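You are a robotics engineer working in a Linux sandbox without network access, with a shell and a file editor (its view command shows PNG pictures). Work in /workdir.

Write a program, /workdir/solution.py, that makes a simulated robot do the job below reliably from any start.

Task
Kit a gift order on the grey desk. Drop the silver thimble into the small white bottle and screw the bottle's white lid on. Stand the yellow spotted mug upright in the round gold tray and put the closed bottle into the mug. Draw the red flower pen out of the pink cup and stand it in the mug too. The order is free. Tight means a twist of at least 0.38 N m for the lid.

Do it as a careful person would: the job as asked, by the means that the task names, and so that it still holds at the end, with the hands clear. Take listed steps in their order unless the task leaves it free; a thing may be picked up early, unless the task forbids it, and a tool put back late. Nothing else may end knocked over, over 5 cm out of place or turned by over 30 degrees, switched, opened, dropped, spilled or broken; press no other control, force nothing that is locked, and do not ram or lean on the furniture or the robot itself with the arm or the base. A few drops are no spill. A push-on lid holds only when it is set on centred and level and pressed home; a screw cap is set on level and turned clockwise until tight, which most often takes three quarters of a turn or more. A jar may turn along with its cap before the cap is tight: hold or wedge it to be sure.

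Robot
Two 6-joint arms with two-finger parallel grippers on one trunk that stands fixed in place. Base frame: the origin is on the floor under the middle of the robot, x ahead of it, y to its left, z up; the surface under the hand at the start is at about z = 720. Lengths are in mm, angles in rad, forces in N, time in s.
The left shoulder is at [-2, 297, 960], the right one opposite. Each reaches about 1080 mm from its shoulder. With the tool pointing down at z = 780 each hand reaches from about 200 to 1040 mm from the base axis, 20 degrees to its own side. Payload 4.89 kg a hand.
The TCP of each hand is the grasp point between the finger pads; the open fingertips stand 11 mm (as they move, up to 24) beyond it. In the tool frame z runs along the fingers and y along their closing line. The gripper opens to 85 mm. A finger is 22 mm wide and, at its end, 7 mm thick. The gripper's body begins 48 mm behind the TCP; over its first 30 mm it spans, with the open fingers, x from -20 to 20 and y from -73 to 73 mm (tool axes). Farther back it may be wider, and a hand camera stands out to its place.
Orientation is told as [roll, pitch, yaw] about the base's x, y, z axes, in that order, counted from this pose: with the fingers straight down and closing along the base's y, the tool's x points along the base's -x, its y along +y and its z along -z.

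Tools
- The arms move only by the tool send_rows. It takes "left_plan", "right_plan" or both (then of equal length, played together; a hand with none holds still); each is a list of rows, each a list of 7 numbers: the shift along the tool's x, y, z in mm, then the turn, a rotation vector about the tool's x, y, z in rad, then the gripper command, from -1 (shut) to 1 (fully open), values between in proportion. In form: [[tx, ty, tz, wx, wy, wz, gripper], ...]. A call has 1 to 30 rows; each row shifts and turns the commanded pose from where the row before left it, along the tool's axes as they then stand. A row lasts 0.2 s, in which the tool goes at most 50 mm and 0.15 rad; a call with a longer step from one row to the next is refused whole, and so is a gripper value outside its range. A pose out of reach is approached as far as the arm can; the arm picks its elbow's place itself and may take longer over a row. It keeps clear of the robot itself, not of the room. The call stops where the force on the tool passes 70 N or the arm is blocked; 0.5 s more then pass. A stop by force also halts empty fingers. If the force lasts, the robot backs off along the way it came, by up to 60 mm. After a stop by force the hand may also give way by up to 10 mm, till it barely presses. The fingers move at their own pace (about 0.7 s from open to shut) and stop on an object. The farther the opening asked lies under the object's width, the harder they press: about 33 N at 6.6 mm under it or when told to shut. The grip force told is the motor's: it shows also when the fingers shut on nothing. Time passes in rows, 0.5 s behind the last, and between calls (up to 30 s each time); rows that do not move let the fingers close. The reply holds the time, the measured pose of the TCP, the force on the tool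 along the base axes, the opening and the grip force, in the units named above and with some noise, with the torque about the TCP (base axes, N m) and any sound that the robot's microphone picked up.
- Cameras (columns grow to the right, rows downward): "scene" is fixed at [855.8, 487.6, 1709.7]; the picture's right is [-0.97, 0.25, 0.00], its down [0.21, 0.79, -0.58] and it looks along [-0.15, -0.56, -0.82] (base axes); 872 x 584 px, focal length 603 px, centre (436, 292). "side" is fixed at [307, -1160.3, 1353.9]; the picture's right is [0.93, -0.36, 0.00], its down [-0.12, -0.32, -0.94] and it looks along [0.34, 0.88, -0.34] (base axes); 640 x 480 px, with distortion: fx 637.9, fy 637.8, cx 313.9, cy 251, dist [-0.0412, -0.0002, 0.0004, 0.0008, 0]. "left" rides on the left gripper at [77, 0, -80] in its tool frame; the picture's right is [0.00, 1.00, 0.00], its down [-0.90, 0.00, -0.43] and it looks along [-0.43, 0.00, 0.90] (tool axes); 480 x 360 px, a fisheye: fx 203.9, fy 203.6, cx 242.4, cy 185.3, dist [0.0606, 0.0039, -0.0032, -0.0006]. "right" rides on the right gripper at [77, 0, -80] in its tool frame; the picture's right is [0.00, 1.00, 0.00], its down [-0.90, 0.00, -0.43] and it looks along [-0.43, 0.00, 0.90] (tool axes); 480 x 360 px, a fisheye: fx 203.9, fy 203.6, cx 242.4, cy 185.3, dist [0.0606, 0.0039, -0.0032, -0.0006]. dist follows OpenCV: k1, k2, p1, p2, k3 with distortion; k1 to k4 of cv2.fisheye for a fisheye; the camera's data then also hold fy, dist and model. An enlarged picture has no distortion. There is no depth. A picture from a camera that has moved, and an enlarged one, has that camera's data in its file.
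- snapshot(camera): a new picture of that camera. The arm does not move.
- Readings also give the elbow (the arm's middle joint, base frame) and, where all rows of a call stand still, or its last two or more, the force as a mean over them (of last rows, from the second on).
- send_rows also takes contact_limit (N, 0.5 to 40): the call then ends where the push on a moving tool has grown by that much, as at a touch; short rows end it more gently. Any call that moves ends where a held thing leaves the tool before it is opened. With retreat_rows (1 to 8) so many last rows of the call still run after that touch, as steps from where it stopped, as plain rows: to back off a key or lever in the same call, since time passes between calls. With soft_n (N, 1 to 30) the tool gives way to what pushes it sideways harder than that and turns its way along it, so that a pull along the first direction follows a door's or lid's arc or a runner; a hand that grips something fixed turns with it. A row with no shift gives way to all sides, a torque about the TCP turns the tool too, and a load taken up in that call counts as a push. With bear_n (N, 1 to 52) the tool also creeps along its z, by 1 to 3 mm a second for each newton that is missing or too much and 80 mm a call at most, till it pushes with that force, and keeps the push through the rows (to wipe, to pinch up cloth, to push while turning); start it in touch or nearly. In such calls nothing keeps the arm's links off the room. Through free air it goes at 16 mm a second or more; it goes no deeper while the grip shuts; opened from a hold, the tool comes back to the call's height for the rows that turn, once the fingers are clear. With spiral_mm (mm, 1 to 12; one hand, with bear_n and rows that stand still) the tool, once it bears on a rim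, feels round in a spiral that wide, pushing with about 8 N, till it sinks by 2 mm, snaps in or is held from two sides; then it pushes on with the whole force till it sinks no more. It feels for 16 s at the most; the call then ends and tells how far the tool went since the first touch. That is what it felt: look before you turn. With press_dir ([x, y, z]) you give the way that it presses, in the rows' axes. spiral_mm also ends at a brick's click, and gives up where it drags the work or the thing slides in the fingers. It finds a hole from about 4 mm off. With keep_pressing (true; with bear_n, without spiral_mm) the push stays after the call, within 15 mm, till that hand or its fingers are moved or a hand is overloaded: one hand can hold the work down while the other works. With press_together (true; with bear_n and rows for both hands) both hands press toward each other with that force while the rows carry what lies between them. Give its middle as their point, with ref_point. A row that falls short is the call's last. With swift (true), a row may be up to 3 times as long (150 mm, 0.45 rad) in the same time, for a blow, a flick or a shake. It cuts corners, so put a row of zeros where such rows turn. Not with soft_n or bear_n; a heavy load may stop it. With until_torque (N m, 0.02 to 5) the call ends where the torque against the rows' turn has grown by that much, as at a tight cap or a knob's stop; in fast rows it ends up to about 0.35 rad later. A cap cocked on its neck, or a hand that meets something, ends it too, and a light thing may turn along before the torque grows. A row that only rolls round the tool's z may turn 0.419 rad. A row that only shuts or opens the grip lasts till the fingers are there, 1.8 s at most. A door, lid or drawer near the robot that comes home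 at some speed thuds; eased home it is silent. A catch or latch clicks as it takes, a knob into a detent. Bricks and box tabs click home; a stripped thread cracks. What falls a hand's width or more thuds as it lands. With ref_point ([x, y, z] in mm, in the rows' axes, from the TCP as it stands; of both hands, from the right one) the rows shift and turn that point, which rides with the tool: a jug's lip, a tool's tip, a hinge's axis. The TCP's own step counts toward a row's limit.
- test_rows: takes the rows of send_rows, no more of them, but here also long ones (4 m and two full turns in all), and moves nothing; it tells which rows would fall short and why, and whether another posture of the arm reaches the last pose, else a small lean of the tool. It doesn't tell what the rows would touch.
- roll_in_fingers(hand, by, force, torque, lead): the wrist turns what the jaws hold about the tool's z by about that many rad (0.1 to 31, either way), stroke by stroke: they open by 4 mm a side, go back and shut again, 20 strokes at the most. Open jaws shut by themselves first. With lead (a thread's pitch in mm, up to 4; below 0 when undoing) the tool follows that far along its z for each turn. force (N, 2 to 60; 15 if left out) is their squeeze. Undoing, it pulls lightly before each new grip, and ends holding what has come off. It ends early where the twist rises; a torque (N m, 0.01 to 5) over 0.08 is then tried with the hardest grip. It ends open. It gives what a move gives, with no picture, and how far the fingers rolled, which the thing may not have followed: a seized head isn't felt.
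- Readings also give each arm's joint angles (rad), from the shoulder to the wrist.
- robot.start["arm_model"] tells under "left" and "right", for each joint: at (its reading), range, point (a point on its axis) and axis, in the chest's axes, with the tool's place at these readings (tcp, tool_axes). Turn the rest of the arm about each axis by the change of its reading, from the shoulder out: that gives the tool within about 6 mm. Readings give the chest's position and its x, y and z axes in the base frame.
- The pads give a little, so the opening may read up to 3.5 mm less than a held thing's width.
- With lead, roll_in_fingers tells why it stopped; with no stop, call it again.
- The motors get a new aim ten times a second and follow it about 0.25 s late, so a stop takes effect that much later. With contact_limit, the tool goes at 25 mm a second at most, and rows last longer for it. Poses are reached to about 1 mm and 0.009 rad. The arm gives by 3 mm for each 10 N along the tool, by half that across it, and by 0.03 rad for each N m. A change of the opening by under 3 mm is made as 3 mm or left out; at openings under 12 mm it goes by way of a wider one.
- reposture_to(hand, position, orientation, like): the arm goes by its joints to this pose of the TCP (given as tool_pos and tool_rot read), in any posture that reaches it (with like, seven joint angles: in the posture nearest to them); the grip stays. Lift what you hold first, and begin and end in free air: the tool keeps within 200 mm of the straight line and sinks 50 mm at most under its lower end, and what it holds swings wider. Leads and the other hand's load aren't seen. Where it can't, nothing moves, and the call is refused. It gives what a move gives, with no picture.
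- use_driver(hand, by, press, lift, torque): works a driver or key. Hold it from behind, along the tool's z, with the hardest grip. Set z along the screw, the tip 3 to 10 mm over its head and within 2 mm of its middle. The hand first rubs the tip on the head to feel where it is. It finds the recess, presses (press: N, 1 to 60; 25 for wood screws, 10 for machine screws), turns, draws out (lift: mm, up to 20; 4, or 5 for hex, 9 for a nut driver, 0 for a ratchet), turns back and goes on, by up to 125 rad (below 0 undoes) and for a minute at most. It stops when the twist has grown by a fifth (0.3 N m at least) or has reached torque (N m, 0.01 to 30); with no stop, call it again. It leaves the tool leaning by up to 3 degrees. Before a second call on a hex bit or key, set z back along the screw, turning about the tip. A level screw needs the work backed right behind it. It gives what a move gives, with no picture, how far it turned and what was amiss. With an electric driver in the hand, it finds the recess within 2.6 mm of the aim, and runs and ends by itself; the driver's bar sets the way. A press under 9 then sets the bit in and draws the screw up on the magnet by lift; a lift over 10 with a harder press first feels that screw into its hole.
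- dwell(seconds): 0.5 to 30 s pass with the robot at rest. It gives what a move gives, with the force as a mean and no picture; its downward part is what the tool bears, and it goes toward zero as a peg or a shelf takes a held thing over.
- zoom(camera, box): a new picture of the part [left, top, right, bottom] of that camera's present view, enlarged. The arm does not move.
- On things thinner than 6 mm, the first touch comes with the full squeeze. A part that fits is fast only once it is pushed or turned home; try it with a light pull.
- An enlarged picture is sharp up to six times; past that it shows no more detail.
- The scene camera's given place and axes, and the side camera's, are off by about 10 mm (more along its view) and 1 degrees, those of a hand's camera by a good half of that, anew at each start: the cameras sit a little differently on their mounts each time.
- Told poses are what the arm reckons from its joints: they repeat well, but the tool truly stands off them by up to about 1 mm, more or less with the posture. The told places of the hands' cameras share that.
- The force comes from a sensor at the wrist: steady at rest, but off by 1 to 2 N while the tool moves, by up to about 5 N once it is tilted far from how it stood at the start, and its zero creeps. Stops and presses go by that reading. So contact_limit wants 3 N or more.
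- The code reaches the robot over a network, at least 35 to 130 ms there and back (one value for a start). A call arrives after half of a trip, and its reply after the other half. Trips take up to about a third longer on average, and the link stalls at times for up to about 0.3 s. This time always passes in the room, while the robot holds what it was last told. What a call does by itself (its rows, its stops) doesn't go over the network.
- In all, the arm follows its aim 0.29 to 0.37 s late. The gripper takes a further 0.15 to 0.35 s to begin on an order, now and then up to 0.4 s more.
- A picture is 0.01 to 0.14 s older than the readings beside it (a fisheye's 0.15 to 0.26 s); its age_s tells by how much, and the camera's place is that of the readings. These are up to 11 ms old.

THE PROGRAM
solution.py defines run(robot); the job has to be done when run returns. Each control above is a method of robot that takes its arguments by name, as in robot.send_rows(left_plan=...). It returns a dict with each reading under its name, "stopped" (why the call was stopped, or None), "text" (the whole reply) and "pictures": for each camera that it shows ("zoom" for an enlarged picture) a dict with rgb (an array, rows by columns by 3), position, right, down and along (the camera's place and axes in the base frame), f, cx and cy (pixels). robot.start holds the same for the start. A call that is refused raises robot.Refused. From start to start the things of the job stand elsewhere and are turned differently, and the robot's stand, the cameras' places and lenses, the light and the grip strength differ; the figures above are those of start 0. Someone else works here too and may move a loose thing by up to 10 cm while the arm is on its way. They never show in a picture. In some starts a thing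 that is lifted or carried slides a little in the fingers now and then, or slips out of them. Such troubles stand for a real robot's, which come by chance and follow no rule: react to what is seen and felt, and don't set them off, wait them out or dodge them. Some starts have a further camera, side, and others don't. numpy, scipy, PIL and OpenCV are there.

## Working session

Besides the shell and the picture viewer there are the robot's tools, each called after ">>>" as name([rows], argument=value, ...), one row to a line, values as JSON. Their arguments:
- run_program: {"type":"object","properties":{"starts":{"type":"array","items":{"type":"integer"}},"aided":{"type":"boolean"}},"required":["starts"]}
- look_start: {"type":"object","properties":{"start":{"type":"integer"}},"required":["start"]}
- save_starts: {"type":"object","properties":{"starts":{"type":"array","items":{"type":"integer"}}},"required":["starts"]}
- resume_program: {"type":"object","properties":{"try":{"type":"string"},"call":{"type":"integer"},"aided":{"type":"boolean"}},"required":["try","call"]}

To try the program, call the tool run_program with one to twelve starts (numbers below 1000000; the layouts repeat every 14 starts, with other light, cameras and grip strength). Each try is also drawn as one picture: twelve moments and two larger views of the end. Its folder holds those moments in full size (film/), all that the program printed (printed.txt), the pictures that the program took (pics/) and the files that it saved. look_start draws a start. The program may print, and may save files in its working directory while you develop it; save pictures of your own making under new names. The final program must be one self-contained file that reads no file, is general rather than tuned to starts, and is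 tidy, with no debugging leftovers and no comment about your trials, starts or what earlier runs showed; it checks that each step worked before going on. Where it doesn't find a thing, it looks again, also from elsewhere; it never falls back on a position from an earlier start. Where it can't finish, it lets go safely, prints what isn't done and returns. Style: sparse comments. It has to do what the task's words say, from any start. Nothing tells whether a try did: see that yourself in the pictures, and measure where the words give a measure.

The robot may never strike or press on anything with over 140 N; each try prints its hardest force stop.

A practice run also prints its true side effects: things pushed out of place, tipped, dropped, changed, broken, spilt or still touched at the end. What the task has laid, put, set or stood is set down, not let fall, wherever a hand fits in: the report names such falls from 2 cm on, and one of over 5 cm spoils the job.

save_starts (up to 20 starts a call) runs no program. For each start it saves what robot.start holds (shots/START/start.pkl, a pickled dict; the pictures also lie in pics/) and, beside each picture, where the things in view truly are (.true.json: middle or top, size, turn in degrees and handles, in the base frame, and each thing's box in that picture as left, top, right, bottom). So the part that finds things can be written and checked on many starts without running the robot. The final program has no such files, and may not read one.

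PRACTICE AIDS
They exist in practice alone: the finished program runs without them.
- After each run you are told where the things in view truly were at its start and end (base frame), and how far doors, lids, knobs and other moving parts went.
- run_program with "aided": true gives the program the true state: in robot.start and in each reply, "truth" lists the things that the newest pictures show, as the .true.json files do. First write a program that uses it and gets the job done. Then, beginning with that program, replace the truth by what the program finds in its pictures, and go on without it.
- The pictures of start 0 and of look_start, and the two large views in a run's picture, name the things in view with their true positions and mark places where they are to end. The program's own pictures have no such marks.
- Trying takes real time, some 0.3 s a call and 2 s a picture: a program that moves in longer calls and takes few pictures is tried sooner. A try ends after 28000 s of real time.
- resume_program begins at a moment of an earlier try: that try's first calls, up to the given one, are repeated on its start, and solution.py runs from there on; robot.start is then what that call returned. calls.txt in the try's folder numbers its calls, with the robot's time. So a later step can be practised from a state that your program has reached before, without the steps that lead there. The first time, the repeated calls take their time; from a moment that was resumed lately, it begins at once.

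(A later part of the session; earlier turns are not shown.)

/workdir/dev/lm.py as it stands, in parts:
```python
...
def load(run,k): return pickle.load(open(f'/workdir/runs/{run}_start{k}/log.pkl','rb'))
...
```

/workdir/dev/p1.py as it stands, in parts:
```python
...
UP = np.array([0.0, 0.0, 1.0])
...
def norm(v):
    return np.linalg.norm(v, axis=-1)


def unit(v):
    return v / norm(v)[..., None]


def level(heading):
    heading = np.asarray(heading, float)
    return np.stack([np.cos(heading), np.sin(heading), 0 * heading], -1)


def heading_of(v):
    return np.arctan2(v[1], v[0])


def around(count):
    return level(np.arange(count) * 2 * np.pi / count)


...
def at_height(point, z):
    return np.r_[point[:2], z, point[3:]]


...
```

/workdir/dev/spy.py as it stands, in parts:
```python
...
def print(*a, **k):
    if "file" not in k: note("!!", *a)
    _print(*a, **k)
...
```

```bash
cd /workdir/dev; cat p3.py
```

```text
# ---------------------------------------------------------------- the job

class Grasp(NamedTuple):
    height: float  # of the TCP over the thing's foot
    opening: float
    width: float


GRASPS = {
    "thimble": Grasp(30, 42, 16.5),
    "lid": Grasp(26, 58, 37.2),
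    "bottle": Grasp(56, 60, 39),
    "closed bottle": Grasp(89, 58, 37.4),
    "mug": Grasp(108, 26, 7.6),
}
PARK = {"left": pose_at([420, 330, 1060]), "right": pose_at([470, -390, 1060])}
# Camera stations to search from: x, y, heading, lean.
STATIONS = {
    "right": ((620, -170, 0, 0), (830, -310, 0, 0.3), (730, -70, 0, 0), (570, -230, 0.5, 0), (800, -420, -0.4, 0.3)),
    "left": ((880, 70, -0.3, 0.45), (780, -40, -0.5, 0.3), (880, 200, 0, 0.45), (640, -100, -0.5, 0)),
}
# Preferred places on the extension: along it from its free end, and across it from its near edge.
BOTTLE_SPOT, MUG_SPOT = (135, 70), (110, 198)
PEN_GRASP, PEN_DEPTH, PEN_LEAN = 139, 13, np.radians(72)
TIGHT = 0.52


class Job:
    def __init__(self, robot):
        readings = dict(robot.start)
        self.left, self.right = Hand(robot, "left", readings), Hand(robot, "right", readings)
        self.feet = {}
        self.handle = self.pen = self.corner = self.heading = None

    # ------------------------------------------------------------ what is where

    def on_desk(self, u, v):
        return self.corner + u * level(self.heading) + v * level(self.heading + np.pi / 2)

    def obstacles(self, skip=()):
        parts = [np.zeros((1, 3))]
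        for name, foot in self.feet.items():
            if name not in skip:
                shape = SHAPES[name]
                radius = shape.radius + 15 * (name == "memo pad")
                parts += [foot + radius * around(24) + z * UP for z in np.arange(shape.height, 5, -25)]
        if self.handle is not None and "handle" not in skip:
            arc = ((50, 102), (62, 97), (74, 78), (74, 50), (58, 25))
            parts.append([self.feet["mug"] + radius * level(self.handle) + z * UP for radius, z in arc])
        if self.pen and "pen" not in skip:
            tip, axis = self.pen
            for along, radius in ((115, 4), (128, 4), (141, 4), (158, 13), (175, 14), (194, 10)):
                parts.append(tip + along * axis + radius * around(6))
        return np.concatenate(parts)

    def sight(self, hand, name, near, reach=25, least=0.55):
        """Look closely for a thing near a point; gives its foot or None."""
        shape = SHAPES[name]
        view = hand.look(near + shape.height / 2 * UP, np.hypot(shape.radius, shape.height / 3) + reach + 5)
        fits = view.candidates(shape, near, reach, free_height=not hand.calibrated)
        note("sight", hand.side, name, near, [(f - near, round(s, 2)) for f, s in fits[:2]])  # DEV
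        if not fits or fits[0][1] < least:
            return None
        foot = at_height(fits[0][0], near[2])
        check(name, foot)  # DEV
        if name == "mug" and (handle := view.handle(foot)) is not None:
            self.handle = handle
            note("handle", np.degrees(handle))  # DEV
        return foot

    def search(self, hand, *names):
        """Look for things from one station after another."""
        stations = [(*self.feet[name][:2], 0, 0.3) for name in names if name in self.feet] + list(STATIONS[hand.side])
        missing = list(names)
        for x, y, heading, lean in stations:
            middle = np.array([x, y, DESK_Z])
            pose = hand.station(middle, 340, heading, lean)
            self.travel(hand, np.minimum(pose, [850, *pose[1:]]))
            view = hand.look(middle + 30 * level(heading), 230)
            for name in list(missing):
                shape = SHAPES[name]
                fits = view.candidates(shape, at_height(middle, shape.base), 250, not hand.calibrated)
                note("search", name, [(f, round(s, 2)) for f, s in fits[:3]])  # DEV
                for foot, seen in fits[:3]:
                    foot = self.sight(hand, name, at_height(foot, shape.base), 12, 0.7) if seen > 0.45 else None
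                    if foot is not None:
                        self.feet[name] = foot
                        missing.remove(name)
                        break
            if not missing:
                return
        raise Trouble(f"did not find the {missing[0]}")

    def confirm(self, hand, name, tolerance=6):
        """Measure a thing anew; gives whether it still is where it was."""
        known = self.feet[name]
        foot = self.sight(hand, name, known)
        if foot is None:
            note("LOST", name)  # DEV
            self.search(hand, name)
            return False
        self.feet[name] = foot
        return norm(foot - known) < tolerance

    def calibrate(self, hand):
        """Find how a hand's camera truly sits, from several views of the lid."""
        shape, sightings = SHAPES["lid"], []
        hand.fix, hand.calibrated = np.zeros(6), False
        if "lid" not in self.feet:
            self.search(hand, "lid")
        foot, facing = self.feet["lid"], heading_of(self.feet["lid"] - hand.base)
        for ahead, aside, z, turn in ((0, 70, 990, 0), (-110, 0, 900, 0), (0, 0, 900, -1.5), (0, 0, 900, 1.5),
                                      (20, -70, 900, 0)):
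            heading = facing + turn
            place = foot + ahead * level(heading) + aside * level(heading + np.pi / 2)
            self.travel(hand, pose_at(at_height(place, z), heading))
            view = hand.look(foot + 10 * UP, 42)
            fits = view.candidates(shape, foot, 25, free_height=True)
            note("cal", [(f - foot, round(s, 2)) for f, s in fits[:1]])  # DEV
            if fits and fits[0][1] > 0.7:
                sightings.append((view, fits[0][0] + shape.height * UP))
        if len(sightings) >= 4:
            fix, top, misfit = solve_camera(sightings, DESK_Z + shape.height)
            note("fix", hand.side, fix[:3], np.degrees(fix[3:]), misfit); check("lid", top - shape.height * UP)  # DEV
            if misfit < 5:
                hand.fix, hand.calibrated, self.feet["lid"] = fix, True, at_height(top, DESK_Z)
                return
        del self.feet["lid"]
        raise Trouble(f"the {hand.side} camera's views of the lid do not agree")

    def find_desk(self):
        for x, y, heading, lean in STATIONS["right"]:
            self.travel(self.right, self.right.station(np.array([x, y, DESK_Z]), 340, heading, lean))
            view = self.right.snapshot()
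            corner, heading, score = view.desk(np.array([470, -120, DESK_Z]))
            note("desk", corner, np.degrees(heading), score)  # DEV
            if score > 0.4:
                self.corner, self.heading = corner, heading
                spots = np.array([self.on_desk(u, v) for u in range(40, 480, 6) for v in range(30, 230, 6)])
                spots = spots[norm(spots - self.feet["mug"]) > 85]
                scores = view.match(SHAPES["memo pad"], spots, 12)
                note("pad", spots[scores.argmax()], scores.max())  # DEV
                if scores.max() > 0.6:
                    self.feet["memo pad"] = spots[scores > scores.max() - 0.05].mean(0)
                return
        raise Trouble("did not find the desk's edges")

    def survey(self):
        for hand in (self.right, self.left):
            if not hand.calibrated:
                self.park(self.left if hand is self.right else self.right)
                self.calibrate(hand)
        self.search(self.left, "tray")
        self.park(self.left)
        self.search(self.right, "thimble", "bottle", "mug", "cup")
        self.find_desk()

    def find_pen(self, views, vessel):
        """Find the pen where it stands in the cup or the mug."""
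        foot = self.feet[vessel]
        tips, tops = foot + np.r_[28 * around(16), 14 * around(8)] + 5 * UP, foot + 31 * around(72) + 110 * UP
        axes = unit(tops - tips[:, None]).reshape(-1, 3)
        tip, axis, score = fit_pen(views, np.repeat(tips, len(tops), 0), axes, np.linspace(105, 150, 12), 1 - UP)
        note("pen", vessel, tip - foot, axis, score); check("pen", tip + 95.5 * axis)  # DEV
        if score < 0.3:
            raise Trouble(f"did not find the pen in the {vessel}")
        self.pen = tip, axis

    def views_of(self, hand, point, radius, stations):
        views = []
        for heading, lean in stations:
            self.travel(hand, hand.station(point, 220, heading, lean))
            views.append(hand.look(point, radius))
        return views

    # ------------------------------------------------------------ getting about

    def travel(self, hand, goal, skip=(), pace=40):
        """Go to a pose by the lowest and shortest way that keeps clear of things."""
        start = hand.pose
        if hand.load:
            skip = (*skip, hand.load.name, *["handle"] * (hand.load.name == "mug"))
        points, middle, ways = self.obstacles(skip), (start + goal) / 2, []
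        side = level(heading_of(goal - start) + np.pi / 2)
        for lift in (0, 25, 60, 120, 200):
            z = max(start[2], goal[2]) + lift
            for detour in (0, 40, -40, 80, -80) if hand.load else (0,):
                corners = [at_height(pose, z) for pose in (start, shifted(middle, detour * side), goal)]
                poses = np.concatenate([between(a, b, 15, 0.15) for a, b in zip(corners, corners[1:])])
                crowding = np.maximum(0, 14 - hand.gaps(poses, hand.width, points))
                ways.append(((crowding ** 2).sum() + lift + abs(detour) / 4, corners if detour else corners[::2]))
            if min(cost for cost, _ in ways) < lift + 25:
                break
        for pose in (*min(ways, key=lambda way: way[0])[1], goal):
            if abs(pose - hand.pose) @ [1, 1, 1, 100, 100, 100] > 2 or pose is goal:
                hand.move(pose, pace)

    def park(self, hand):
        self.travel(hand, PARK[hand.side])

    def roomiest(self, hand, poses, opening, skip):
        """Of these poses, in order of preference, the first with room around the hand."""
        gaps = hand.gaps(np.array(poses), opening, self.obstacles(skip))
        note("room", gaps)  # DEV
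        if gaps.max() < 0:
            raise Trouble(f"no room for the {hand.side} hand at the {skip[0]}")
        return poses[np.argmax(np.minimum(gaps, 14) - 0.3 * np.arange(len(poses)))]

    def free_spot(self, spot, room, skip):
        """The place on the extension nearest to a preferred one that has room around it."""
        spots = np.array([self.on_desk(u, v) for u in range(60, 300, 5) for v in range(55, 206, 5)])
        gaps = norm((spots[:, None] - self.obstacles(skip))[..., :2]).min(1)
        return spots[np.argmin(norm(spots - self.on_desk(*spot)) + 10 * np.maximum(0, room - gaps))]

    def rim_grasps(self, hand):
        """Ways to pinch the mug's wall: upright from the near side, or with the left hand leaning for reach."""
        foot, grasps = self.feet["mug"], []
        for turn in (0, 0.25, -0.25, 0.5, -0.5):
            if hand is self.right:
                grasps.append((np.pi / 2 + turn, 0, 1))
            else:
                grasps += [(heading_of(self.feet["tray"] - hand.base) + turn, 0.5, way) for way in (1, -1)]
        poses = []
        for heading, lean, way in grasps:
            outward = way * level(heading + np.pi / 2)
            taper = Rotation.from_rotvec(0.043 * np.cross(UP, outward)).as_matrix()
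            place = foot + 40.5 * outward + (GRASPS["mug"].height + 8 * lean) * UP
            poses.append(pose_of(place, taper @ axes_of(pose_at(place, heading, lean))))
        return poses

    def pick(self, hand, name, heading=0.0):
        """Take a standing thing from above, looking again just before."""
        if hand.load:
            return
        grasp = GRASPS[name]
        hand.grip(grasp.opening)

        def plan():
            place = self.feet[name] + grasp.height * UP
            poses = self.rim_grasps(hand) if name == "mug" else [
                pose_at(place, heading + turn) for turn in (0, 0.4, -0.4, 0.8, -0.8, 1.2, -1.2, 1.55)]
            return self.roomiest(hand, poses, grasp.opening, (name,))

        for _ in range(5):
            pose = plan()
            self.travel(hand, at_height(pose, self.feet[name][2] + SHAPES[name].height + 65))
            if self.confirm(hand, name) and norm((plan() - pose)[3:]) < 0.1:
                break
        else:
            raise Trouble(f"the {name} does not stay put")
        pose = plan()
        hand.move(at_height(pose, self.feet[name][2] + SHAPES[name].height + 36))
        if hand.feel(pose, 6):
            raise Trouble(f"the {hand.side} hand met something on its way down to the {name}")
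        hand.take(name, self.feet[name], grasp.width)
        peek(self, hand)  # DEV

    def set_down(self, hand, z):
        """Lower the held thing until it stands at about that height, and note where that is."""
        name, foot = hand.load.name, hand.held_foot(hand.pose)
        touched = hand.feel(hand.bringing(at_height(foot, z - 8), hand.pose), 4)
        foot = hand.held_foot(hand.pose)
        note("down", name, touched, foot - z * UP)  # DEV
        if not touched or foot[2] > z + 9:
            raise Trouble(f"the {name} did not come to stand where it should")
        self.feet[name] = at_height(foot, z)

    def shift(self, hand, name, place):
        """Carry a thing low over the desk to another place, set it down and let go."""
        self.pick(hand, name)
        pose = hand.pose
        self.travel(hand, hand.bringing(place + 7 * UP, pose), pace=20)
        peek(self, hand)  # DEV
        self.set_down(hand, place[2])
        hand.grip(GRASPS[name].opening)
        hand.move(at_height(hand.pose, place[2] + SHAPES[name].height + 65), pace=15)
        if not self.confirm(hand, name, 15):
            raise Trouble(f"the {name} is not where it was set down")

    def bring_over(self, hand, target, pose, offset=0):
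        """Bring the held thing over a target, which is looked at again, and down to just above it."""
        def over(height):
            return hand.bringing(self.feet[target] + offset + (SHAPES[target].height + height) * UP, pose)

        for _ in range(4):
            self.travel(hand, over(62 if target == "bottle" else 20), pace=25)
            if self.confirm(hand, target):
                peek(self, hand)  # DEV
                hand.move(over(12), pace=20)
                return
        raise Trouble(f"the {target} does not stay put")

    # ------------------------------------------------------------ the steps

    def drop_thimble(self):
        hand = self.right
        self.pick(hand, "thimble")
        self.bring_over(hand, "bottle", hand.pose)
        mouth = self.feet["bottle"] + SHAPES["bottle"].height * UP
        if hand.feel(hand.bringing(mouth - 4 * UP, hand.pose), 3.5):
            raise Trouble("the thimble met the bottle's rim")
        hand.grip(30)
        del self.feet["thimble"]
        hand.rise(60)
        self.travel(hand, hand.station(mouth, 170, hand.pose[5]))
        view = hand.look(mouth, 30)

    def hold_bottle(self):
        left, right = self.left, self.right
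        if left.load:
            return
        spot = self.free_spot(BOTTLE_SPOT, 95, ("bottle",))
        if norm(self.feet["bottle"] - spot) > 20:
            self.shift(right, "bottle", spot)
        left.grip(66)
        for _ in range(4):
            foot = self.feet["bottle"]
            self.travel(right, pose_at(at_height(foot, 990), self.heading))
            poses = [pose_at(foot - 8 * level(heading) + 32 * UP, heading, np.radians(55))
                     for heading in self.heading + np.array([0, 0.25, -0.25, 0.5, -0.5])]
            pose = self.roomiest(left, poses, 66, ("bottle",))
            self.travel(left, backed(pose, 130))
            left.move(backed(pose, 65))
            if self.confirm(right, "bottle"):
                break
            left.move(backed(pose, 130))
        else:
            raise Trouble("the bottle does not stay put")
        if left.feel(shifted(pose, self.feet["bottle"] - foot), 6):
            raise Trouble("the left hand met something on its way to the bottle")
        left.take("bottle", self.feet["bottle"], 39)
        self.travel(right, right.station(foot + 70 * UP, 200, pose[5]))
        self.confirm(right, "bottle")

    def seat_lid(self):
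        hand = self.right
        self.pick(hand, "lid", self.left.pose[5])
        self.bring_over(hand, "bottle", pose_at(hand.pose[:3], self.left.pose[5] + 0.6))
        seat = self.feet["bottle"] + 62.5 * UP
        touched = hand.feel(hand.bringing(seat - 6 * UP, hand.pose))
        note("seat", touched, hand.held_foot(hand.pose) - seat)  # DEV
        if not touched or hand.held_foot(hand.pose)[2] > seat[2] + 4:
            raise Trouble("the lid did not go down over the neck")
        del self.feet["lid"]

    def screw_lid(self):
        hand, heading = self.right, self.left.pose[5]
        start = pose_at(self.feet["bottle"] + 86 * UP, heading + 0.6)
        for stroke in range(14):
            hand.grip(47)
            hand.move(start)
            hand.take("lid", start[:3], 37.2)
            stopped = hand.play([[0, 0, 0, 0, 0, 0.06]] * 20, bear_n=6, until_torque=0.4)
            note("stroke", stroke, stopped, hand.pose, hand.reading("ft_torque"))  # DEV
            if stopped and self.snug():
                break
        else:
            raise Trouble("the lid does not get tight")
        hand.grip(58)
        hand.rise(90)
        self.left.grip(66)
        self.left.move(backed(self.left.pose, 130), pace=20)
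        self.feet["closed bottle"] = self.feet.pop("bottle")
        self.park(self.left)

    def snug(self):
        """Turn on in small steps; gives whether the lid then holds the twist that is wanted."""
        hand = self.right
        for _ in range(25):
            hand.play([[0, 0, 0, 0, 0, 0.012], np.zeros(6), np.zeros(6)])
            note("twist", hand.reading("ft_torque")[2], hand.pose[5])  # DEV
            if hand.reading("ft_torque")[2] >= TIGHT:
                return True
        return False

    def stage_mug(self):
        self.shift(self.right, "mug", self.free_spot(MUG_SPOT, 95, ("mug", "handle")))

    def stand_bottle(self):
        hand, heading = self.right, self.heading + np.pi / 2
        self.pick(hand, "closed bottle", heading)
        self.bring_over(hand, "mug", pose_at(hand.pose[:3], heading), 2 * level(heading))
        if hand.feel(shifted(hand.pose, -90 * UP), 4):
            raise Trouble("the bottle met something in the mug")
        self.set_down(hand, DESK_Z + 4)
        hand.grip(hand.width + 3.5)
        hand.rise(30, contact_limit=3)
        hand.rise(60)
        self.travel(hand, hand.station(self.feet["mug"] + 110 * UP, 190, heading))
        self.confirm(hand, "mug")
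        self.sight(hand, "closed bottle", self.feet["closed bottle"], 12)

    def draw_pen(self):
        hand = self.right
        if hand.load:
            return
        hand.grip(24)
        for _ in range(4):
            self.pen = None
            views = self.views_of(hand, self.feet["cup"] + 100 * UP, 100, ((-0.2, 0.75), (-1.2, 0.75)))
            if self.confirm(hand, "cup"):
                break
        self.find_pen(views, "cup")
        tip, axis = self.pen
        poses = []
        for heading in (-1.05, -0.85, -1.25, -0.6, -0.3, 0, 0.3):
            across = unit(np.cross(axis, level(heading)))
            along = np.sin(PEN_LEAN) * np.cross(across, axis) - np.cos(PEN_LEAN) * axis
            if along[2] < -0.2:
                poses.append(pose_of(tip + PEN_GRASP * axis - PEN_DEPTH * along,
                                     np.c_[np.cross(across, along), across, along]))
        pose = self.roomiest(hand, poses, 24, ("pen", "cup"))
        self.travel(hand, backed(pose, 70))
        self.find_pen(views + [hand.look(tip + 130 * axis, 50)], "cup")
        pose = shifted(pose, self.pen[0] + PEN_GRASP * self.pen[1] - tip - PEN_GRASP * axis)
        tip, axis = self.pen
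        hand.move(backed(pose, 30), pace=15)
        if hand.feel(pose):
            raise Trouble("the right hand met something on its way to the pen")
        hand.take("pen", tip, 8)
        hand.snapshot()  # DEV
        hand.move(shifted(hand.pose, 15 * UP + 20 * axis), pace=8)
        hand.move(shifted(hand.pose, 110 * axis), pace=15)
        self.pen = None

    def stand_pen(self):
        left, right = self.left, self.right
        self.draw_pen()
        heading = self.heading + np.pi / 2
        upright = pose_at(right.pose[:3], heading, PEN_LEAN)
        gap = self.feet["mug"] - 27 * level(heading)
        self.travel(left, left.station(gap + 150 * UP, 230, self.heading, 0.9))
        self.travel(right, right.bringing(gap + 135 * UP, upright), pace=25)
        left.look(gap + 210 * UP, 120); left.snapshot()  # DEV
        right.move(right.bringing(gap + 90 * UP, upright), pace=15)
        left.look(gap + 170 * UP, 120)  # DEV
        touched = right.feel(right.bringing(gap - 4 * UP, upright), 3.5)
        note("pen down", touched, right.held_foot(right.pose) - gap)  # DEV
        if right.held_foot(right.pose)[2] > gap[2] + 40:
            raise Trouble("the pen met something in the mug")
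        right.grip(40)
        right.move(shifted(right.pose, -70 * level(heading)), pace=15)
        top = self.feet["mug"] + 130 * UP
        self.find_pen([left.look(top, 80)] + self.views_of(right, top, 80, ((heading, 0.9),)), "mug")
        self.park(right)

    def serve_mug(self):
        hand = self.left
        self.search(hand, "tray")
        self.pick(hand, "mug")
        self.pen = None
        self.feet.pop("closed bottle", None)
        floor = self.feet["tray"] + 7 * UP
        self.travel(hand, hand.bringing(floor + 22 * UP, hand.pose), pace=20)
        peek(self, hand)  # DEV
        self.sight(hand, "tray", self.feet["tray"])  # DEV
        self.set_down(hand, floor[2])
        hand.grip(GRASPS["mug"].opening)
        hand.move(backed(hand.pose, 90), pace=15)
        self.confirm(hand, "mug")
        self.park(hand)

    # ------------------------------------------------------------ trying

    def regroup(self):
        """After trouble: draw the hands back from the things."""
        for hand in (self.right, self.left):
            if hand.pose[2] < 900 and not (hand is self.left and hand.load):
                hand.move(backed(hand.pose, 50), pace=15)

    def attempt(self, step, tries=3):
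        for left in reversed(range(tries)):
            try:
                note("STEP", step.__name__)  # DEV
                return step()
            except Trouble as trouble:
                print(f"{step.__name__}: {trouble}")
                scene(self)  # DEV
                if not left:
                    raise
                self.regroup()


def run(robot):
    robot = spy(robot)  # DEV
    job = Job(robot)
    steps = [job.survey, job.drop_thimble, job.hold_bottle, job.seat_lid, job.screw_lid, job.stage_mug,
             job.stand_bottle, job.stand_pen, job.serve_mug]
    steps = resume(job, steps)  # DEV
    try:
        for step in steps:
            save(job, step)  # DEV
            job.attempt(step)
    except Trouble:
        print("Not done")
    finish(job)  # DEV
```

View /workdir/start0/pics/000_scene.png

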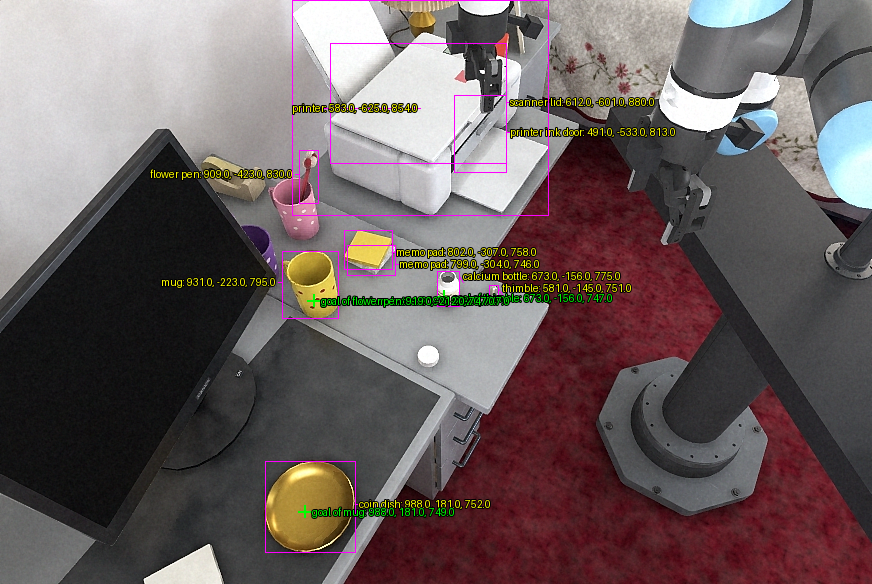

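```bash
cd /workdir; ls runs; ls runs/012_start0 runs/012_start0/film; cat dev/t5.py; cat dev/pv.py; cat dev/lm.py; ls shots | head -30; sed -n '/STEP stand_pen/,$p' runs/012_start0/log.txt | cut -c1-220
```

```text
002_start0
003_start0
004_start0
005_start0
006_start0
007_start0
008_start0
009_start0
009_start1
009_start10
009_start11
009_start2
009_start3
009_start4
009_start5
009_start6
009_start7
009_start8
009_start9
010_start0
011_start0
012_start0
runs/012_start0:
calls.txt
film
film.png
log.txt
pics
pics.pkl
printed.txt
solution.py
st_drop_thimble.pkl
st_hold_bottle.pkl
st_screw_lid.pkl
st_seat_lid.pkl
st_stage_mug.pkl
st_stand_bottle.pkl
st_stand_pen.pkl
st_survey.pkl

runs/012_start0/film:
00_0s.png
01_22s.png
02_62s.png
03_86s.png
04_111s.png
05_140s.png
06_195s.png
07_242s.png
08_303s.png
09_382s.png
10_501s.png
11_536s.png
from see0 import *
tip=np.array([21,17,5.]);t,az=np.radians([28,-147.5]);a=np.sin(t)*level(az)+np.cos(t)*UP
rim=np.concatenate([around(180)*r+z*UP for r,z in((37,110),(40,110),(39.7,104),(39.4,98))])
e1=unit(np.cross(a,UP));e2=np.cross(a,e1);c=around(36)
fl=np.concatenate([tip+s*a+r*(c[:,:1]*e1+c[:,1:2]*e2) for s,r in((154,8),(157,11),(162,13.5),(170,14),(180,14),(190,11))])
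def dist(P,lo,hi):
    d=np.maximum(lo-P,P-hi);return np.where((d<0).all(-1),d.max(-1),np.linalg.norm(np.maximum(d,0),axis=-1)).min()
out=[]
for ang in(60,65,70,75,80):
  for h in(-30,-45,-58,-70):
    best=(-99,)
    for s in range(134,146):
      for depth in(8,12,15):
        e=level(np.radians(h));e=unit(e-a*(e@a));A=np.radians(ang);z=np.sin(A)*e-np.cos(A)*a;y=np.cross(a,e);R=np.c_[np.cross(y,z),y,z];p=tip+s*a-depth*z
        g=[]
        for P in(rim,fl):
            Q=(P-p)@R;Q[:,1]=abs(Q[:,1]);g.append(min(dist(Q,np.array([-11,4.2,5]),np.array([11,18,24])),dist(Q,np.array([-11,4.2,-20]),np.array([11,25,5]))))
        best=max(best,(round(min(g),1),s,depth,round(z[2],2)))
    print(ang,h,[float(b) for b in best],end=' | ')
  print()
import sys,pickle
from lm import tile
def pics(run): return pickle.load(open(f'/workdir/runs/{run}/pics.pkl','rb'))
if __name__=='__main__':
    P,_=pics(sys.argv[1]);a,b,cols,h=map(int,sys.argv[2:6])
    P=[p for p in P if a<=p[0]<=b and (p[1]!='scene' or len(sys.argv)>6)]
    tile([p[2]['rgb'] for p in P],'/tmp/a.jpg',cols,h,[p[0] for p in P])
import sys,pickle,numpy as np,cv2
def load(run,k): return pickle.load(open(f'/workdir/runs/{run}_start{k}/log.pkl','rb'))
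def tile(ims,out,cols,h,labels=None):
    ims=[cv2.resize(i,(int(i.shape[1]*h/i.shape[0]),h),interpolation=cv2.INTER_AREA if i.shape[0]>h else cv2.INTER_CUBIC) for i in ims]
    w=max(i.shape[1] for i in ims);rows=(len(ims)+cols-1)//cols
    W=np.zeros((h*rows,w*cols,3),np.uint8)
    for k,i in enumerate(ims):
        i=i.copy()
        if labels: cv2.putText(i,str(labels[k]),(3,14),0,.5,(0,255,0),1)
        W[(k//cols)*h:(k//cols+1)*h,(k%cols)*w:(k%cols)*w+i.shape[1]]=i
    cv2.imwrite(out,W[:,:,::-1],[cv2.IMWRITE_JPEG_QUALITY,90])
if __name__=='__main__':
    tag,out,cols,h=sys.argv[1:5];ims=[];lab=[]
    for k in range(12):
        for e in load('009',k):
            if e['tag']==tag: ims.append(e['pic']['rgb']);lab.append(k)
    tile(ims,out,int(cols),int(h),lab)
0
1
10
11
12
13
14
15
16
17
18
19
2
3
4
5
6
7
8
9
256 t392 STEP stand_pen
270 t411 sight right cup [925.8 -416.5 740.0] (([0.19 0.20 0.00] 0.96) ([0.16 0.29 0.00] 0.94))
270 t411    err cup [-0.66 0.35] tilt 0 z (740.00 850.00)
270 t411 pen cup [20.7 7.7 5.0] [-0.40 -0.19 0.90] 0.45
270 t411    err pen [-0.8 -3.5 0.6] tilt 29 z (737.00 922.00)
270 t411 room [30.9 49.1]
273 t417 pen cup [20.8 8.7 5.0] [-0.40 -0.19 0.89] 0.37
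273 t417    err pen [-0.6 -3.2 0.4] tilt 29 z (737.00 922.00)
274 t418 stop right stopped in row 3 (right hand): the arm was blocked (forearm on something outside); the commanded pose is now the measured one [847.7 -374.8 890.1 1.07 -1.04 -2.05] 24.40
274 t418 !! stand_pen: the right hand stopped in row 3 (right hand): the arm was blocked (forearm on something outside); the commanded pose is now the measured one
275 t418 scene ((thimble (704.00 -29.00 756.00) 97) (calcium bottle (698.00 -28.00 779.00) 0) (mug (709.00 -40.00 795.00) 0) (flower pen (909.00 -423.00 830.00) 29) (lid (698.00 -28.00 811.00) 0))
278 t423 STEP stand_pen
288 t438 sight right cup [926.0 -416.3 740.0] (([0.19 -0.17 0.00] 0.96) ([0.16 -0.18 0.00] 0.96))
288 t438    err cup [-0.47 0.18] tilt 0 z (740.00 850.00)
288 t438 pen cup [20.6 10.2 5.0] [-0.40 -0.21 0.89] 0.45
288 t438    err pen [-0.5 -3.0 0.3] tilt 29 z (737.00 922.00)
288 t438 room [35.8 50.7]
294 t448 pen cup [20.4 9.9 5.0] [-0.40 -0.20 0.89] 0.37
294 t448    err pen [-0.6 -2.9 0.4] tilt 29 z (737.00 922.00)
295 t449 stop right stopped in row 3 (right hand): the arm was blocked; the commanded pose is now the measured one [847.0 -375.3 890.4 1.05 -1.02 -2.03] 24.40
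295 t449 !! stand_pen: the right hand stopped in row 3 (right hand): the arm was blocked; the commanded pose is now the measured one
296 t449 scene ((thimble (704.00 -29.00 756.00) 97) (calcium bottle (698.00 -28.00 779.00) 0) (mug (709.00 -40.00 795.00) 0) (flower pen (909.00 -423.00 830.00) 29) (lid (698.00 -28.00 811.00) 0))
297 t451 STEP stand_pen
310 t470 sight right cup [926.2 -416.5 740.0] (([0.01 0.23 0.00] 0.94) ([-0.02 0.15 0.00] 0.94))
310 t470    err cup [-0.46 0.41] tilt 0 z (740.00 850.00)
310 t470 pen cup [20.2 9.9 5.0] [-0.40 -0.21 0.89] 0.44
310 t470    err pen [-0.7 -2.9 0.3] tilt 29 z (737.00 922.00)
310 t470 room [36.1 50.7]
317 t481 pen cup [20.5 9.8 5.0] [-0.40 -0.20 0.89] 0.38
317 t481    err pen [-0.6 -2.9 0.3] tilt 29 z (737.00 922.00)
323 t491 take pen 8.40 32.20
324 t491    moved scanner lid (613.00 -606.00 880.00) (613.00 -657.00 880.00) None
324 t491    moved printer (584.00 -630.00 854.00) (583.00 -679.00 854.00) 0
324 t491    moved ink cartridge (524.00 -570.00 804.00) (527.00 -614.00 804.00) 0
324 t491    moved printer ink door (492.00 -537.00 813.00) (497.00 -580.00 813.00) None
337 t517    moved flower pen (908.00 -423.00 831.00) (676.00 -48.00 971.00) 4
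342 t522    moved thimble (704.00 -29.00 756.00) (691.00 -38.00 760.00) 99
342 t522    moved calcium bottle (698.00 -28.00 779.00) (691.00 -34.00 784.00) 8
342 t522    moved mug (709.00 -40.00 795.00) (702.00 -47.00 800.00) 8
342 t522    moved flower pen (676.00 -48.00 971.00) (673.00 -51.00 927.00) 10
342 t522    moved lid (698.00 -28.00 811.00) (687.00 -37.00 815.00) 8
343 t526 stop right stopped in row 17 (right hand): the force on the tool changed by as much as was asked; the commanded pose now lies on the row's line, as far along as the tool got [669.4 -55.0 917.8 -0.01 -1.25 0.79] 
343 t526 pen down True [0.0 -0.7 33.9]
346 t529    moved thimble (691.00 -38.00 760.00) (678.00 -41.00 756.00) 97
346 t529    moved calcium bottle (691.00 -34.00 784.00) (672.00 -39.00 779.00) 0
346 t529    moved mug (702.00 -47.00 800.00) (694.00 -52.00 795.00) 0
346 t529    moved flower pen (673.00 -51.00 927.00) (659.00 -59.00 837.00) 16
346 t529    moved lid (687.00 -37.00 815.00) (672.00 -39.00 811.00) 0
352 t536 pen mug [15.2 31.8 5.0] [-0.39 -0.30 0.87] -0.05
352 t536    err pen [15.9 32.6 -9.0] tilt 16 z (740.00 934.00)
352 t536 !! stand_pen: did not find the pen in the mug
353 t536 scene ((thimble (678.00 -41.00 756.00) 97) (calcium bottle (672.00 -39.00 779.00) 0) (mug (694.00 -52.00 795.00) 0) (flower pen (659.00 -59.00 837.00) 16) (lid (672.00 -39.00 811.00) 0))
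353 t536 !! Not done
353 t536 END
```

```bash
cd /workdir/dev; python3 pv.py 012_start0 300 338 3 420; cat see0.py | head -20; cat t6.py; python3 -c "
import pickle
d=pickle.load(open('/workdir/shots/0/start.pkl','rb'))
print(d['arm_model']['right'])"
```

```text
import itertools
from typing import NamedTuple

import cv2
import numpy as np
from scipy.ndimage import map_coordinates
from scipy.optimize import least_squares
from scipy.spatial.transform import Rotation

DESK_Z = 740.0
UP = np.array([0.0, 0.0, 1.0])
RNG = np.random.default_rng(0)


class Shape(NamedTuple):
    rings: tuple      # (radius, height) of the circles that make its outline
    tone: str         # the tone in which it stands out from the desk
    contrast: float
    base: float = DESK_Z

import pickle,sys,time
exec(open('p1.py').read())
import t2
from lm import load
np.set_printoptions(precision=1,suppress=True,linewidth=200)
pics,_=pickle.load(open('../runs/010_start0/pics.pkl','rb'))
foot=np.array([742,-35,740.])
P=[p for c,n,p,T in pics if c in(26,29,35,38,42)]
fixes=pickle.load(open('fixes.pkl','rb'))
for k in range(10):
    if k==6: continue
    L=load('009',k);T=t2.truth(k);G=lambda t:[e['pic'] for e in L if e['tag']==t];out=[]
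    for tag,i,n in(('cal',0,'bottle'),('cal',1,'bottle'),('cal',3,'bottle'),('far calcium bottle',0,'bottle')):
        f,s=View(G(tag)[i],fixes[k]).candidates(SHAPES[n],at_height(T[n],740),20)[0];out.append(f'{n[:3]} {(f-T[n])[:2]} {s:.2f}')
    
    for n in('bottle',):
        F=View(G('wide')[0],np.zeros(6)).candidates(SHAPES[n],np.array([620,-170,740.]),250,True);out.append(f'{n[:3]} '+' '.join(f'{norm((f-T[n])[:2]):.0f}/{s:.2f}' for f,s in F[:2]))
    print(k,*out)
{'at': [-0.06493, 0.04573, 0.0, 1.6537, 1.69978, 1.57045, -0.06545], 'range': [[-2.96706, 2.96706], [-1.65806, 1.95477], [0.0, 0.0], [0.03491, 2.86234], [-1.15192, 4.76475], [-2.96706, 2.96706], [-3.05433, 3.05433]], 'point': [[60.0, -420.0, 0.0], [68.9, -282.3, 0.0], [68.9, -282.3, 0.0], [79.9, -414.3, 424.6], [467.8, -439.5, 374.3], [476.0, -312.7, 374.3], [575.9, -319.2, 274.3]], 'axis': [[0.0, 0.0, 1.0], [0.0648, 0.9979, 0.0], [0.0, 0.0, 0.0], [0.0648, 0.9979, 0.0], [-0.0648, -0.9979, 0.0], [-0.9979, 0.0648, -0.0004], [0.0004, 0.0004, -1.0]], 'slides': [False, False, False, False, False, False, False], 'tcp': [575.9, -319.1, 132.3], 'tool_axes': [[-1.0, -0.0005, -0.0004], [-0.0005, 1.0, 0.0004], [0.0004, 0.0004, -1.0]]}
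```

View /tmp/a.jpg

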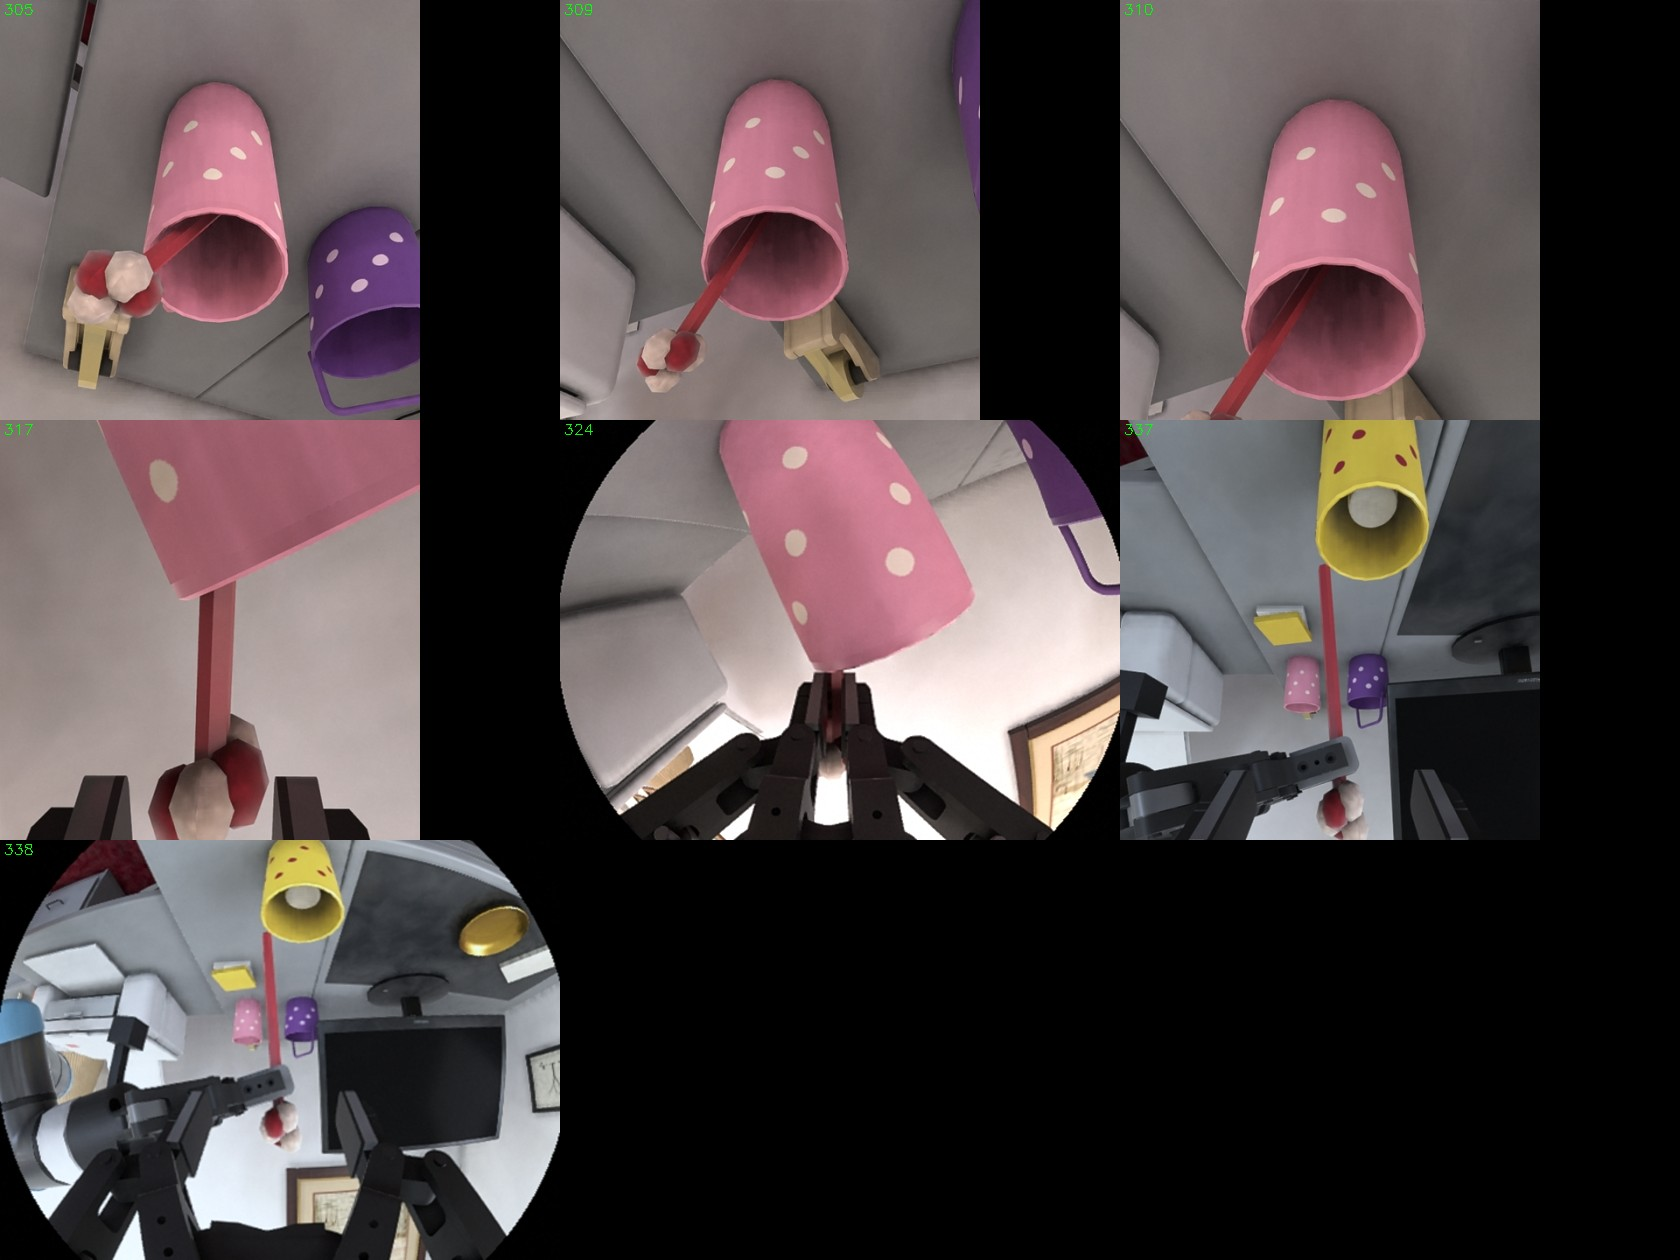

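```bash
cd /workdir/dev; cat > t7.py <<'E'
exec(open('p1.py').read())
corner=np.array([0,0,0.]);cup=np.array([926,-417,740.])
U,V=level(-np.pi/4),level(np.pi/4)
corner=at_height(cup-532*U-88*V,0)
D=lambda u,v,z:corner+u*U+v*V+z*UP
mon=np.array([D(442,260,836)*(1-t)+D(537,281,1144)*t+s*(D(345,735,0)-D(442,260,0)) for t in np.linspace(0,1,30) for s in np.linspace(0,1,40)])
prn=np.array([D(u,v,885) for u in range(310,640,10) for v in range(-98,-400,-10)])
tip=cup+[21,17,5.];t,az=np.radians([28,-147.5]);a=np.sin(t)*level(az)+np.cos(t)*UP
rim=cup+np.concatenate([around(180)*r+z*UP for r,z in((37,110),(40,110),(39.7,104),(39.4,98))])
e1=unit(np.cross(a,UP));e2=np.cross(a,e1);c=around(36)
fl=np.concatenate([tip+s*a+r*(c[:,:1]*e1+c[:,1:2]*e2) for s,r in((154,8),(157,11),(162,13.5),(170,14),(180,14),(190,11))])
def dist(P,lo,hi):
    d=np.maximum(lo-P,P-hi);return np.where((d<0).all(-1),d.max(-1),np.linalg.norm(np.maximum(d,0),axis=-1)).min()
base=np.array([60,-420,960.])
def arm(p,z):
    w2=p-242*z;r=norm((w2-base)[:2]);h=heading_of(w2-base)+np.arcsin(-6/r)
    side=level(h+np.pi/2);w1=w2-100*unit(np.cross(z,side))*-1
    if (w1-w2)@level(h)>0: w1=2*w2-w1
    fe=w1-127*side
    return w2,w1,fe
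for h in(-58,-70,-80,-90,-100,-110):
  for ang in(60,66,72,78,84):
    best=(-99,)
    for s in range(130,148):
      for depth in(12,15):
        e=level(np.radians(h));y=unit(np.cross(a,e));e=np.cross(y,a);A=np.radians(ang);z=np.sin(A)*e-np.cos(A)*a;R=np.c_[np.cross(y,z),y,z];p=tip+s*a-depth*z
        g=[]
        for P in(rim,fl):
            Q=(P-p)@R;Q[:,1]=abs(Q[:,1]);g.append(min(dist(Q,np.array([-11,4.2,5]),np.array([11,18,24])),dist(Q,np.array([-11,4.2,-20]),np.array([11,25,5]))))
        if min(g)>best[0]: best=(min(g),s,depth,z,p,R)
    g,s,depth,z,p,R=best
    Q=(rim-p)@R;Q[:,1]=abs(Q[:,1]);gb=min(dist(Q,np.array([-19,0,-50]),np.array([19,43,-22])),dist(Q,np.array([-20,0,-100]),np.array([20,73,-48])),dist(Q,np.array([40,0,-116]),np.array([98,13,-84])))
    J=arm(p,z);Jb=arm(p-70*z,z);Jl=arm(p+130*a,z)
    m=lambda J,P:min(norm(P-j).min() for j in J)
    print(h,ang,'finger %.1f s %d d %d  zz %.2f az %.0f body %.0f'%(g,s,depth,z[2],np.degrees(heading_of(z)),gb),'mon %.0f %.0f %.0f prn %.0f'%(m(J,mon),m(Jb,mon),m(Jl,mon),m(J,prn)),'w1z %.0f'%J[1][2], 'reach %.0f'%norm(J[1]-base))
E
python3 t7.py; python3 - <<'E'
import json,glob,numpy as np
for k in range(14):
    T={}
    for f in glob.glob(f'/workdir/shots/{k}/pics/*.true.json'):
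        d=json.load(open(f))
        for t in (d['things'] if isinstance(d,dict) else d): T[t['name']]=t
    p,c=T.get('flower pen'),T.get('pen cup')
    if p and c:
        cc=np.array(c['centre'],float)-16*np.array([np.cos(np.radians(c['yaw'])),np.sin(np.radians(c['yaw'])),0])
        d=np.array(p['centre'])-cc
        print(k,cc.round(),c['yaw'],d.round(),round(np.degrees(np.arctan2(d[1],d[0]))),p.get('tilt'),p.get('yaw'),'printer',T.get('printer',{}).get('centre'))
E
```

```text
-58 60 finger -0.2 s 138 d 15  zz -0.44 az -43 body 27 mon 291 342 372 prn 26 w1z 905 reach 616
-58 66 finger 0.5 s 138 d 15  zz -0.36 az -46 body 23 mon 282 332 362 prn 36 w1z 880 reach 630
-58 72 finger 1.1 s 139 d 15  zz -0.28 az -49 body 20 mon 272 321 352 prn 64 w1z 854 reach 647
-58 78 finger 2.2 s 139 d 15  zz -0.19 az -52 body 16 mon 259 308 339 prn 99 w1z 826 reach 672
-58 84 finger 3.2 s 139 d 15  zz -0.10 az -55 body 12 mon 245 278 325 prn 139 w1z 796 reach 704
-70 60 finger -0.3 s 138 d 15  zz -0.52 az -52 body 26 mon 263 310 343 prn 68 w1z 942 reach 633
-70 66 finger 0.4 s 138 d 15  zz -0.44 az -55 body 23 mon 253 300 333 prn 66 w1z 921 reach 643
-70 72 finger 1.2 s 139 d 15  zz -0.36 az -58 body 20 mon 242 290 321 prn 74 w1z 899 reach 655
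-70 78 finger 2.2 s 139 d 15  zz -0.27 az -62 body 15 mon 230 277 308 prn 90 w1z 875 reach 670
-70 84 finger 3.1 s 139 d 15  zz -0.18 az -64 body 11 mon 216 262 294 prn 113 w1z 848 reach 689
-80 60 finger -0.2 s 138 d 15  zz -0.58 az -59 body 27 mon 238 281 317 prn 107 w1z 976 reach 653
-80 66 finger 0.4 s 138 d 15  zz -0.51 az -63 body 23 mon 227 271 306 prn 105 w1z 961 reach 662
-80 72 finger 1.1 s 139 d 15  zz -0.43 az -67 body 20 mon 216 261 294 prn 108 w1z 946 reach 671
-80 78 finger 2.2 s 139 d 15  zz -0.34 az -70 body 15 mon 203 249 280 prn 113 w1z 932 reach 681
-80 84 finger 3.1 s 139 d 15  zz -0.25 az -73 body 11 mon 190 236 266 prn 122 w1z 923 reach 691
-90 60 finger -0.2 s 138 d 15  zz -0.64 az -68 body 27 mon 210 248 290 prn 147 w1z 1011 reach 681
-90 66 finger 0.4 s 138 d 15  zz -0.57 az -72 body 23 mon 198 238 277 prn 149 w1z 1001 reach 691
-90 72 finger 1.1 s 139 d 15  zz -0.49 az -75 body 20 mon 187 229 264 prn 155 w1z 992 reach 702
-90 78 finger 2.2 s 139 d 15  zz -0.41 az -78 body 16 mon 175 218 250 prn 163 w1z 985 reach 715
-90 84 finger 3.1 s 139 d 15  zz -0.32 az -81 body 12 mon 162 206 236 prn 177 w1z 983 reach 732
-100 60 finger -0.3 s 138 d 15  zz -0.70 az -78 body 28 mon 181 213 260 prn 185 w1z 1044 reach 715
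-100 66 finger 0.4 s 138 d 15  zz -0.63 az -82 body 24 mon 168 202 246 prn 191 w1z 1037 reach 728
-100 72 finger 1.1 s 139 d 15  zz -0.55 az -85 body 21 mon 156 193 232 prn 200 w1z 1031 reach 742
-100 78 finger 2.2 s 139 d 15  zz -0.47 az -88 body 17 mon 143 182 217 prn 211 w1z 1025 reach 760
-100 84 finger 3.1 s 139 d 15  zz -0.39 az -91 body 12 mon 130 170 202 prn 225 w1z 1020 reach 781
-110 60 finger -0.3 s 138 d 15  zz -0.75 az -89 body 29 mon 150 173 230 prn 219 w1z 1073 reach 752
-110 66 finger 0.6 s 138 d 15  zz -0.68 az -92 body 25 mon 135 161 213 prn 227 w1z 1067 reach 768
-110 72 finger 1.1 s 139 d 15  zz -0.61 az -96 body 22 mon 121 152 198 prn 237 w1z 1061 reach 786
-110 78 finger 2.2 s 139 d 15  zz -0.53 az -98 body 18 mon 108 141 182 prn 249 w1z 1054 reach 805
-110 84 finger 3.1 s 139 d 15  zz -0.44 az -101 body 14 mon 95 127 166 prn 262 w1z 1045 reach 827
5 [ 962. -453.  795.] -45.0 [-18.  -6.  35.] -160 29 -22.0 printer [618.0, -661.0, 854.0]
6 [ 891. -453.  795.] -45.0 [-18.  -6.  35.] -160 29 -22.0 printer [548.0, -661.0, 854.0]
7 [ 891. -452.  795.] -45.0 [-17.  -6.  35.] -159 29 -22.0 printer [548.0, -661.0, 854.0]
```

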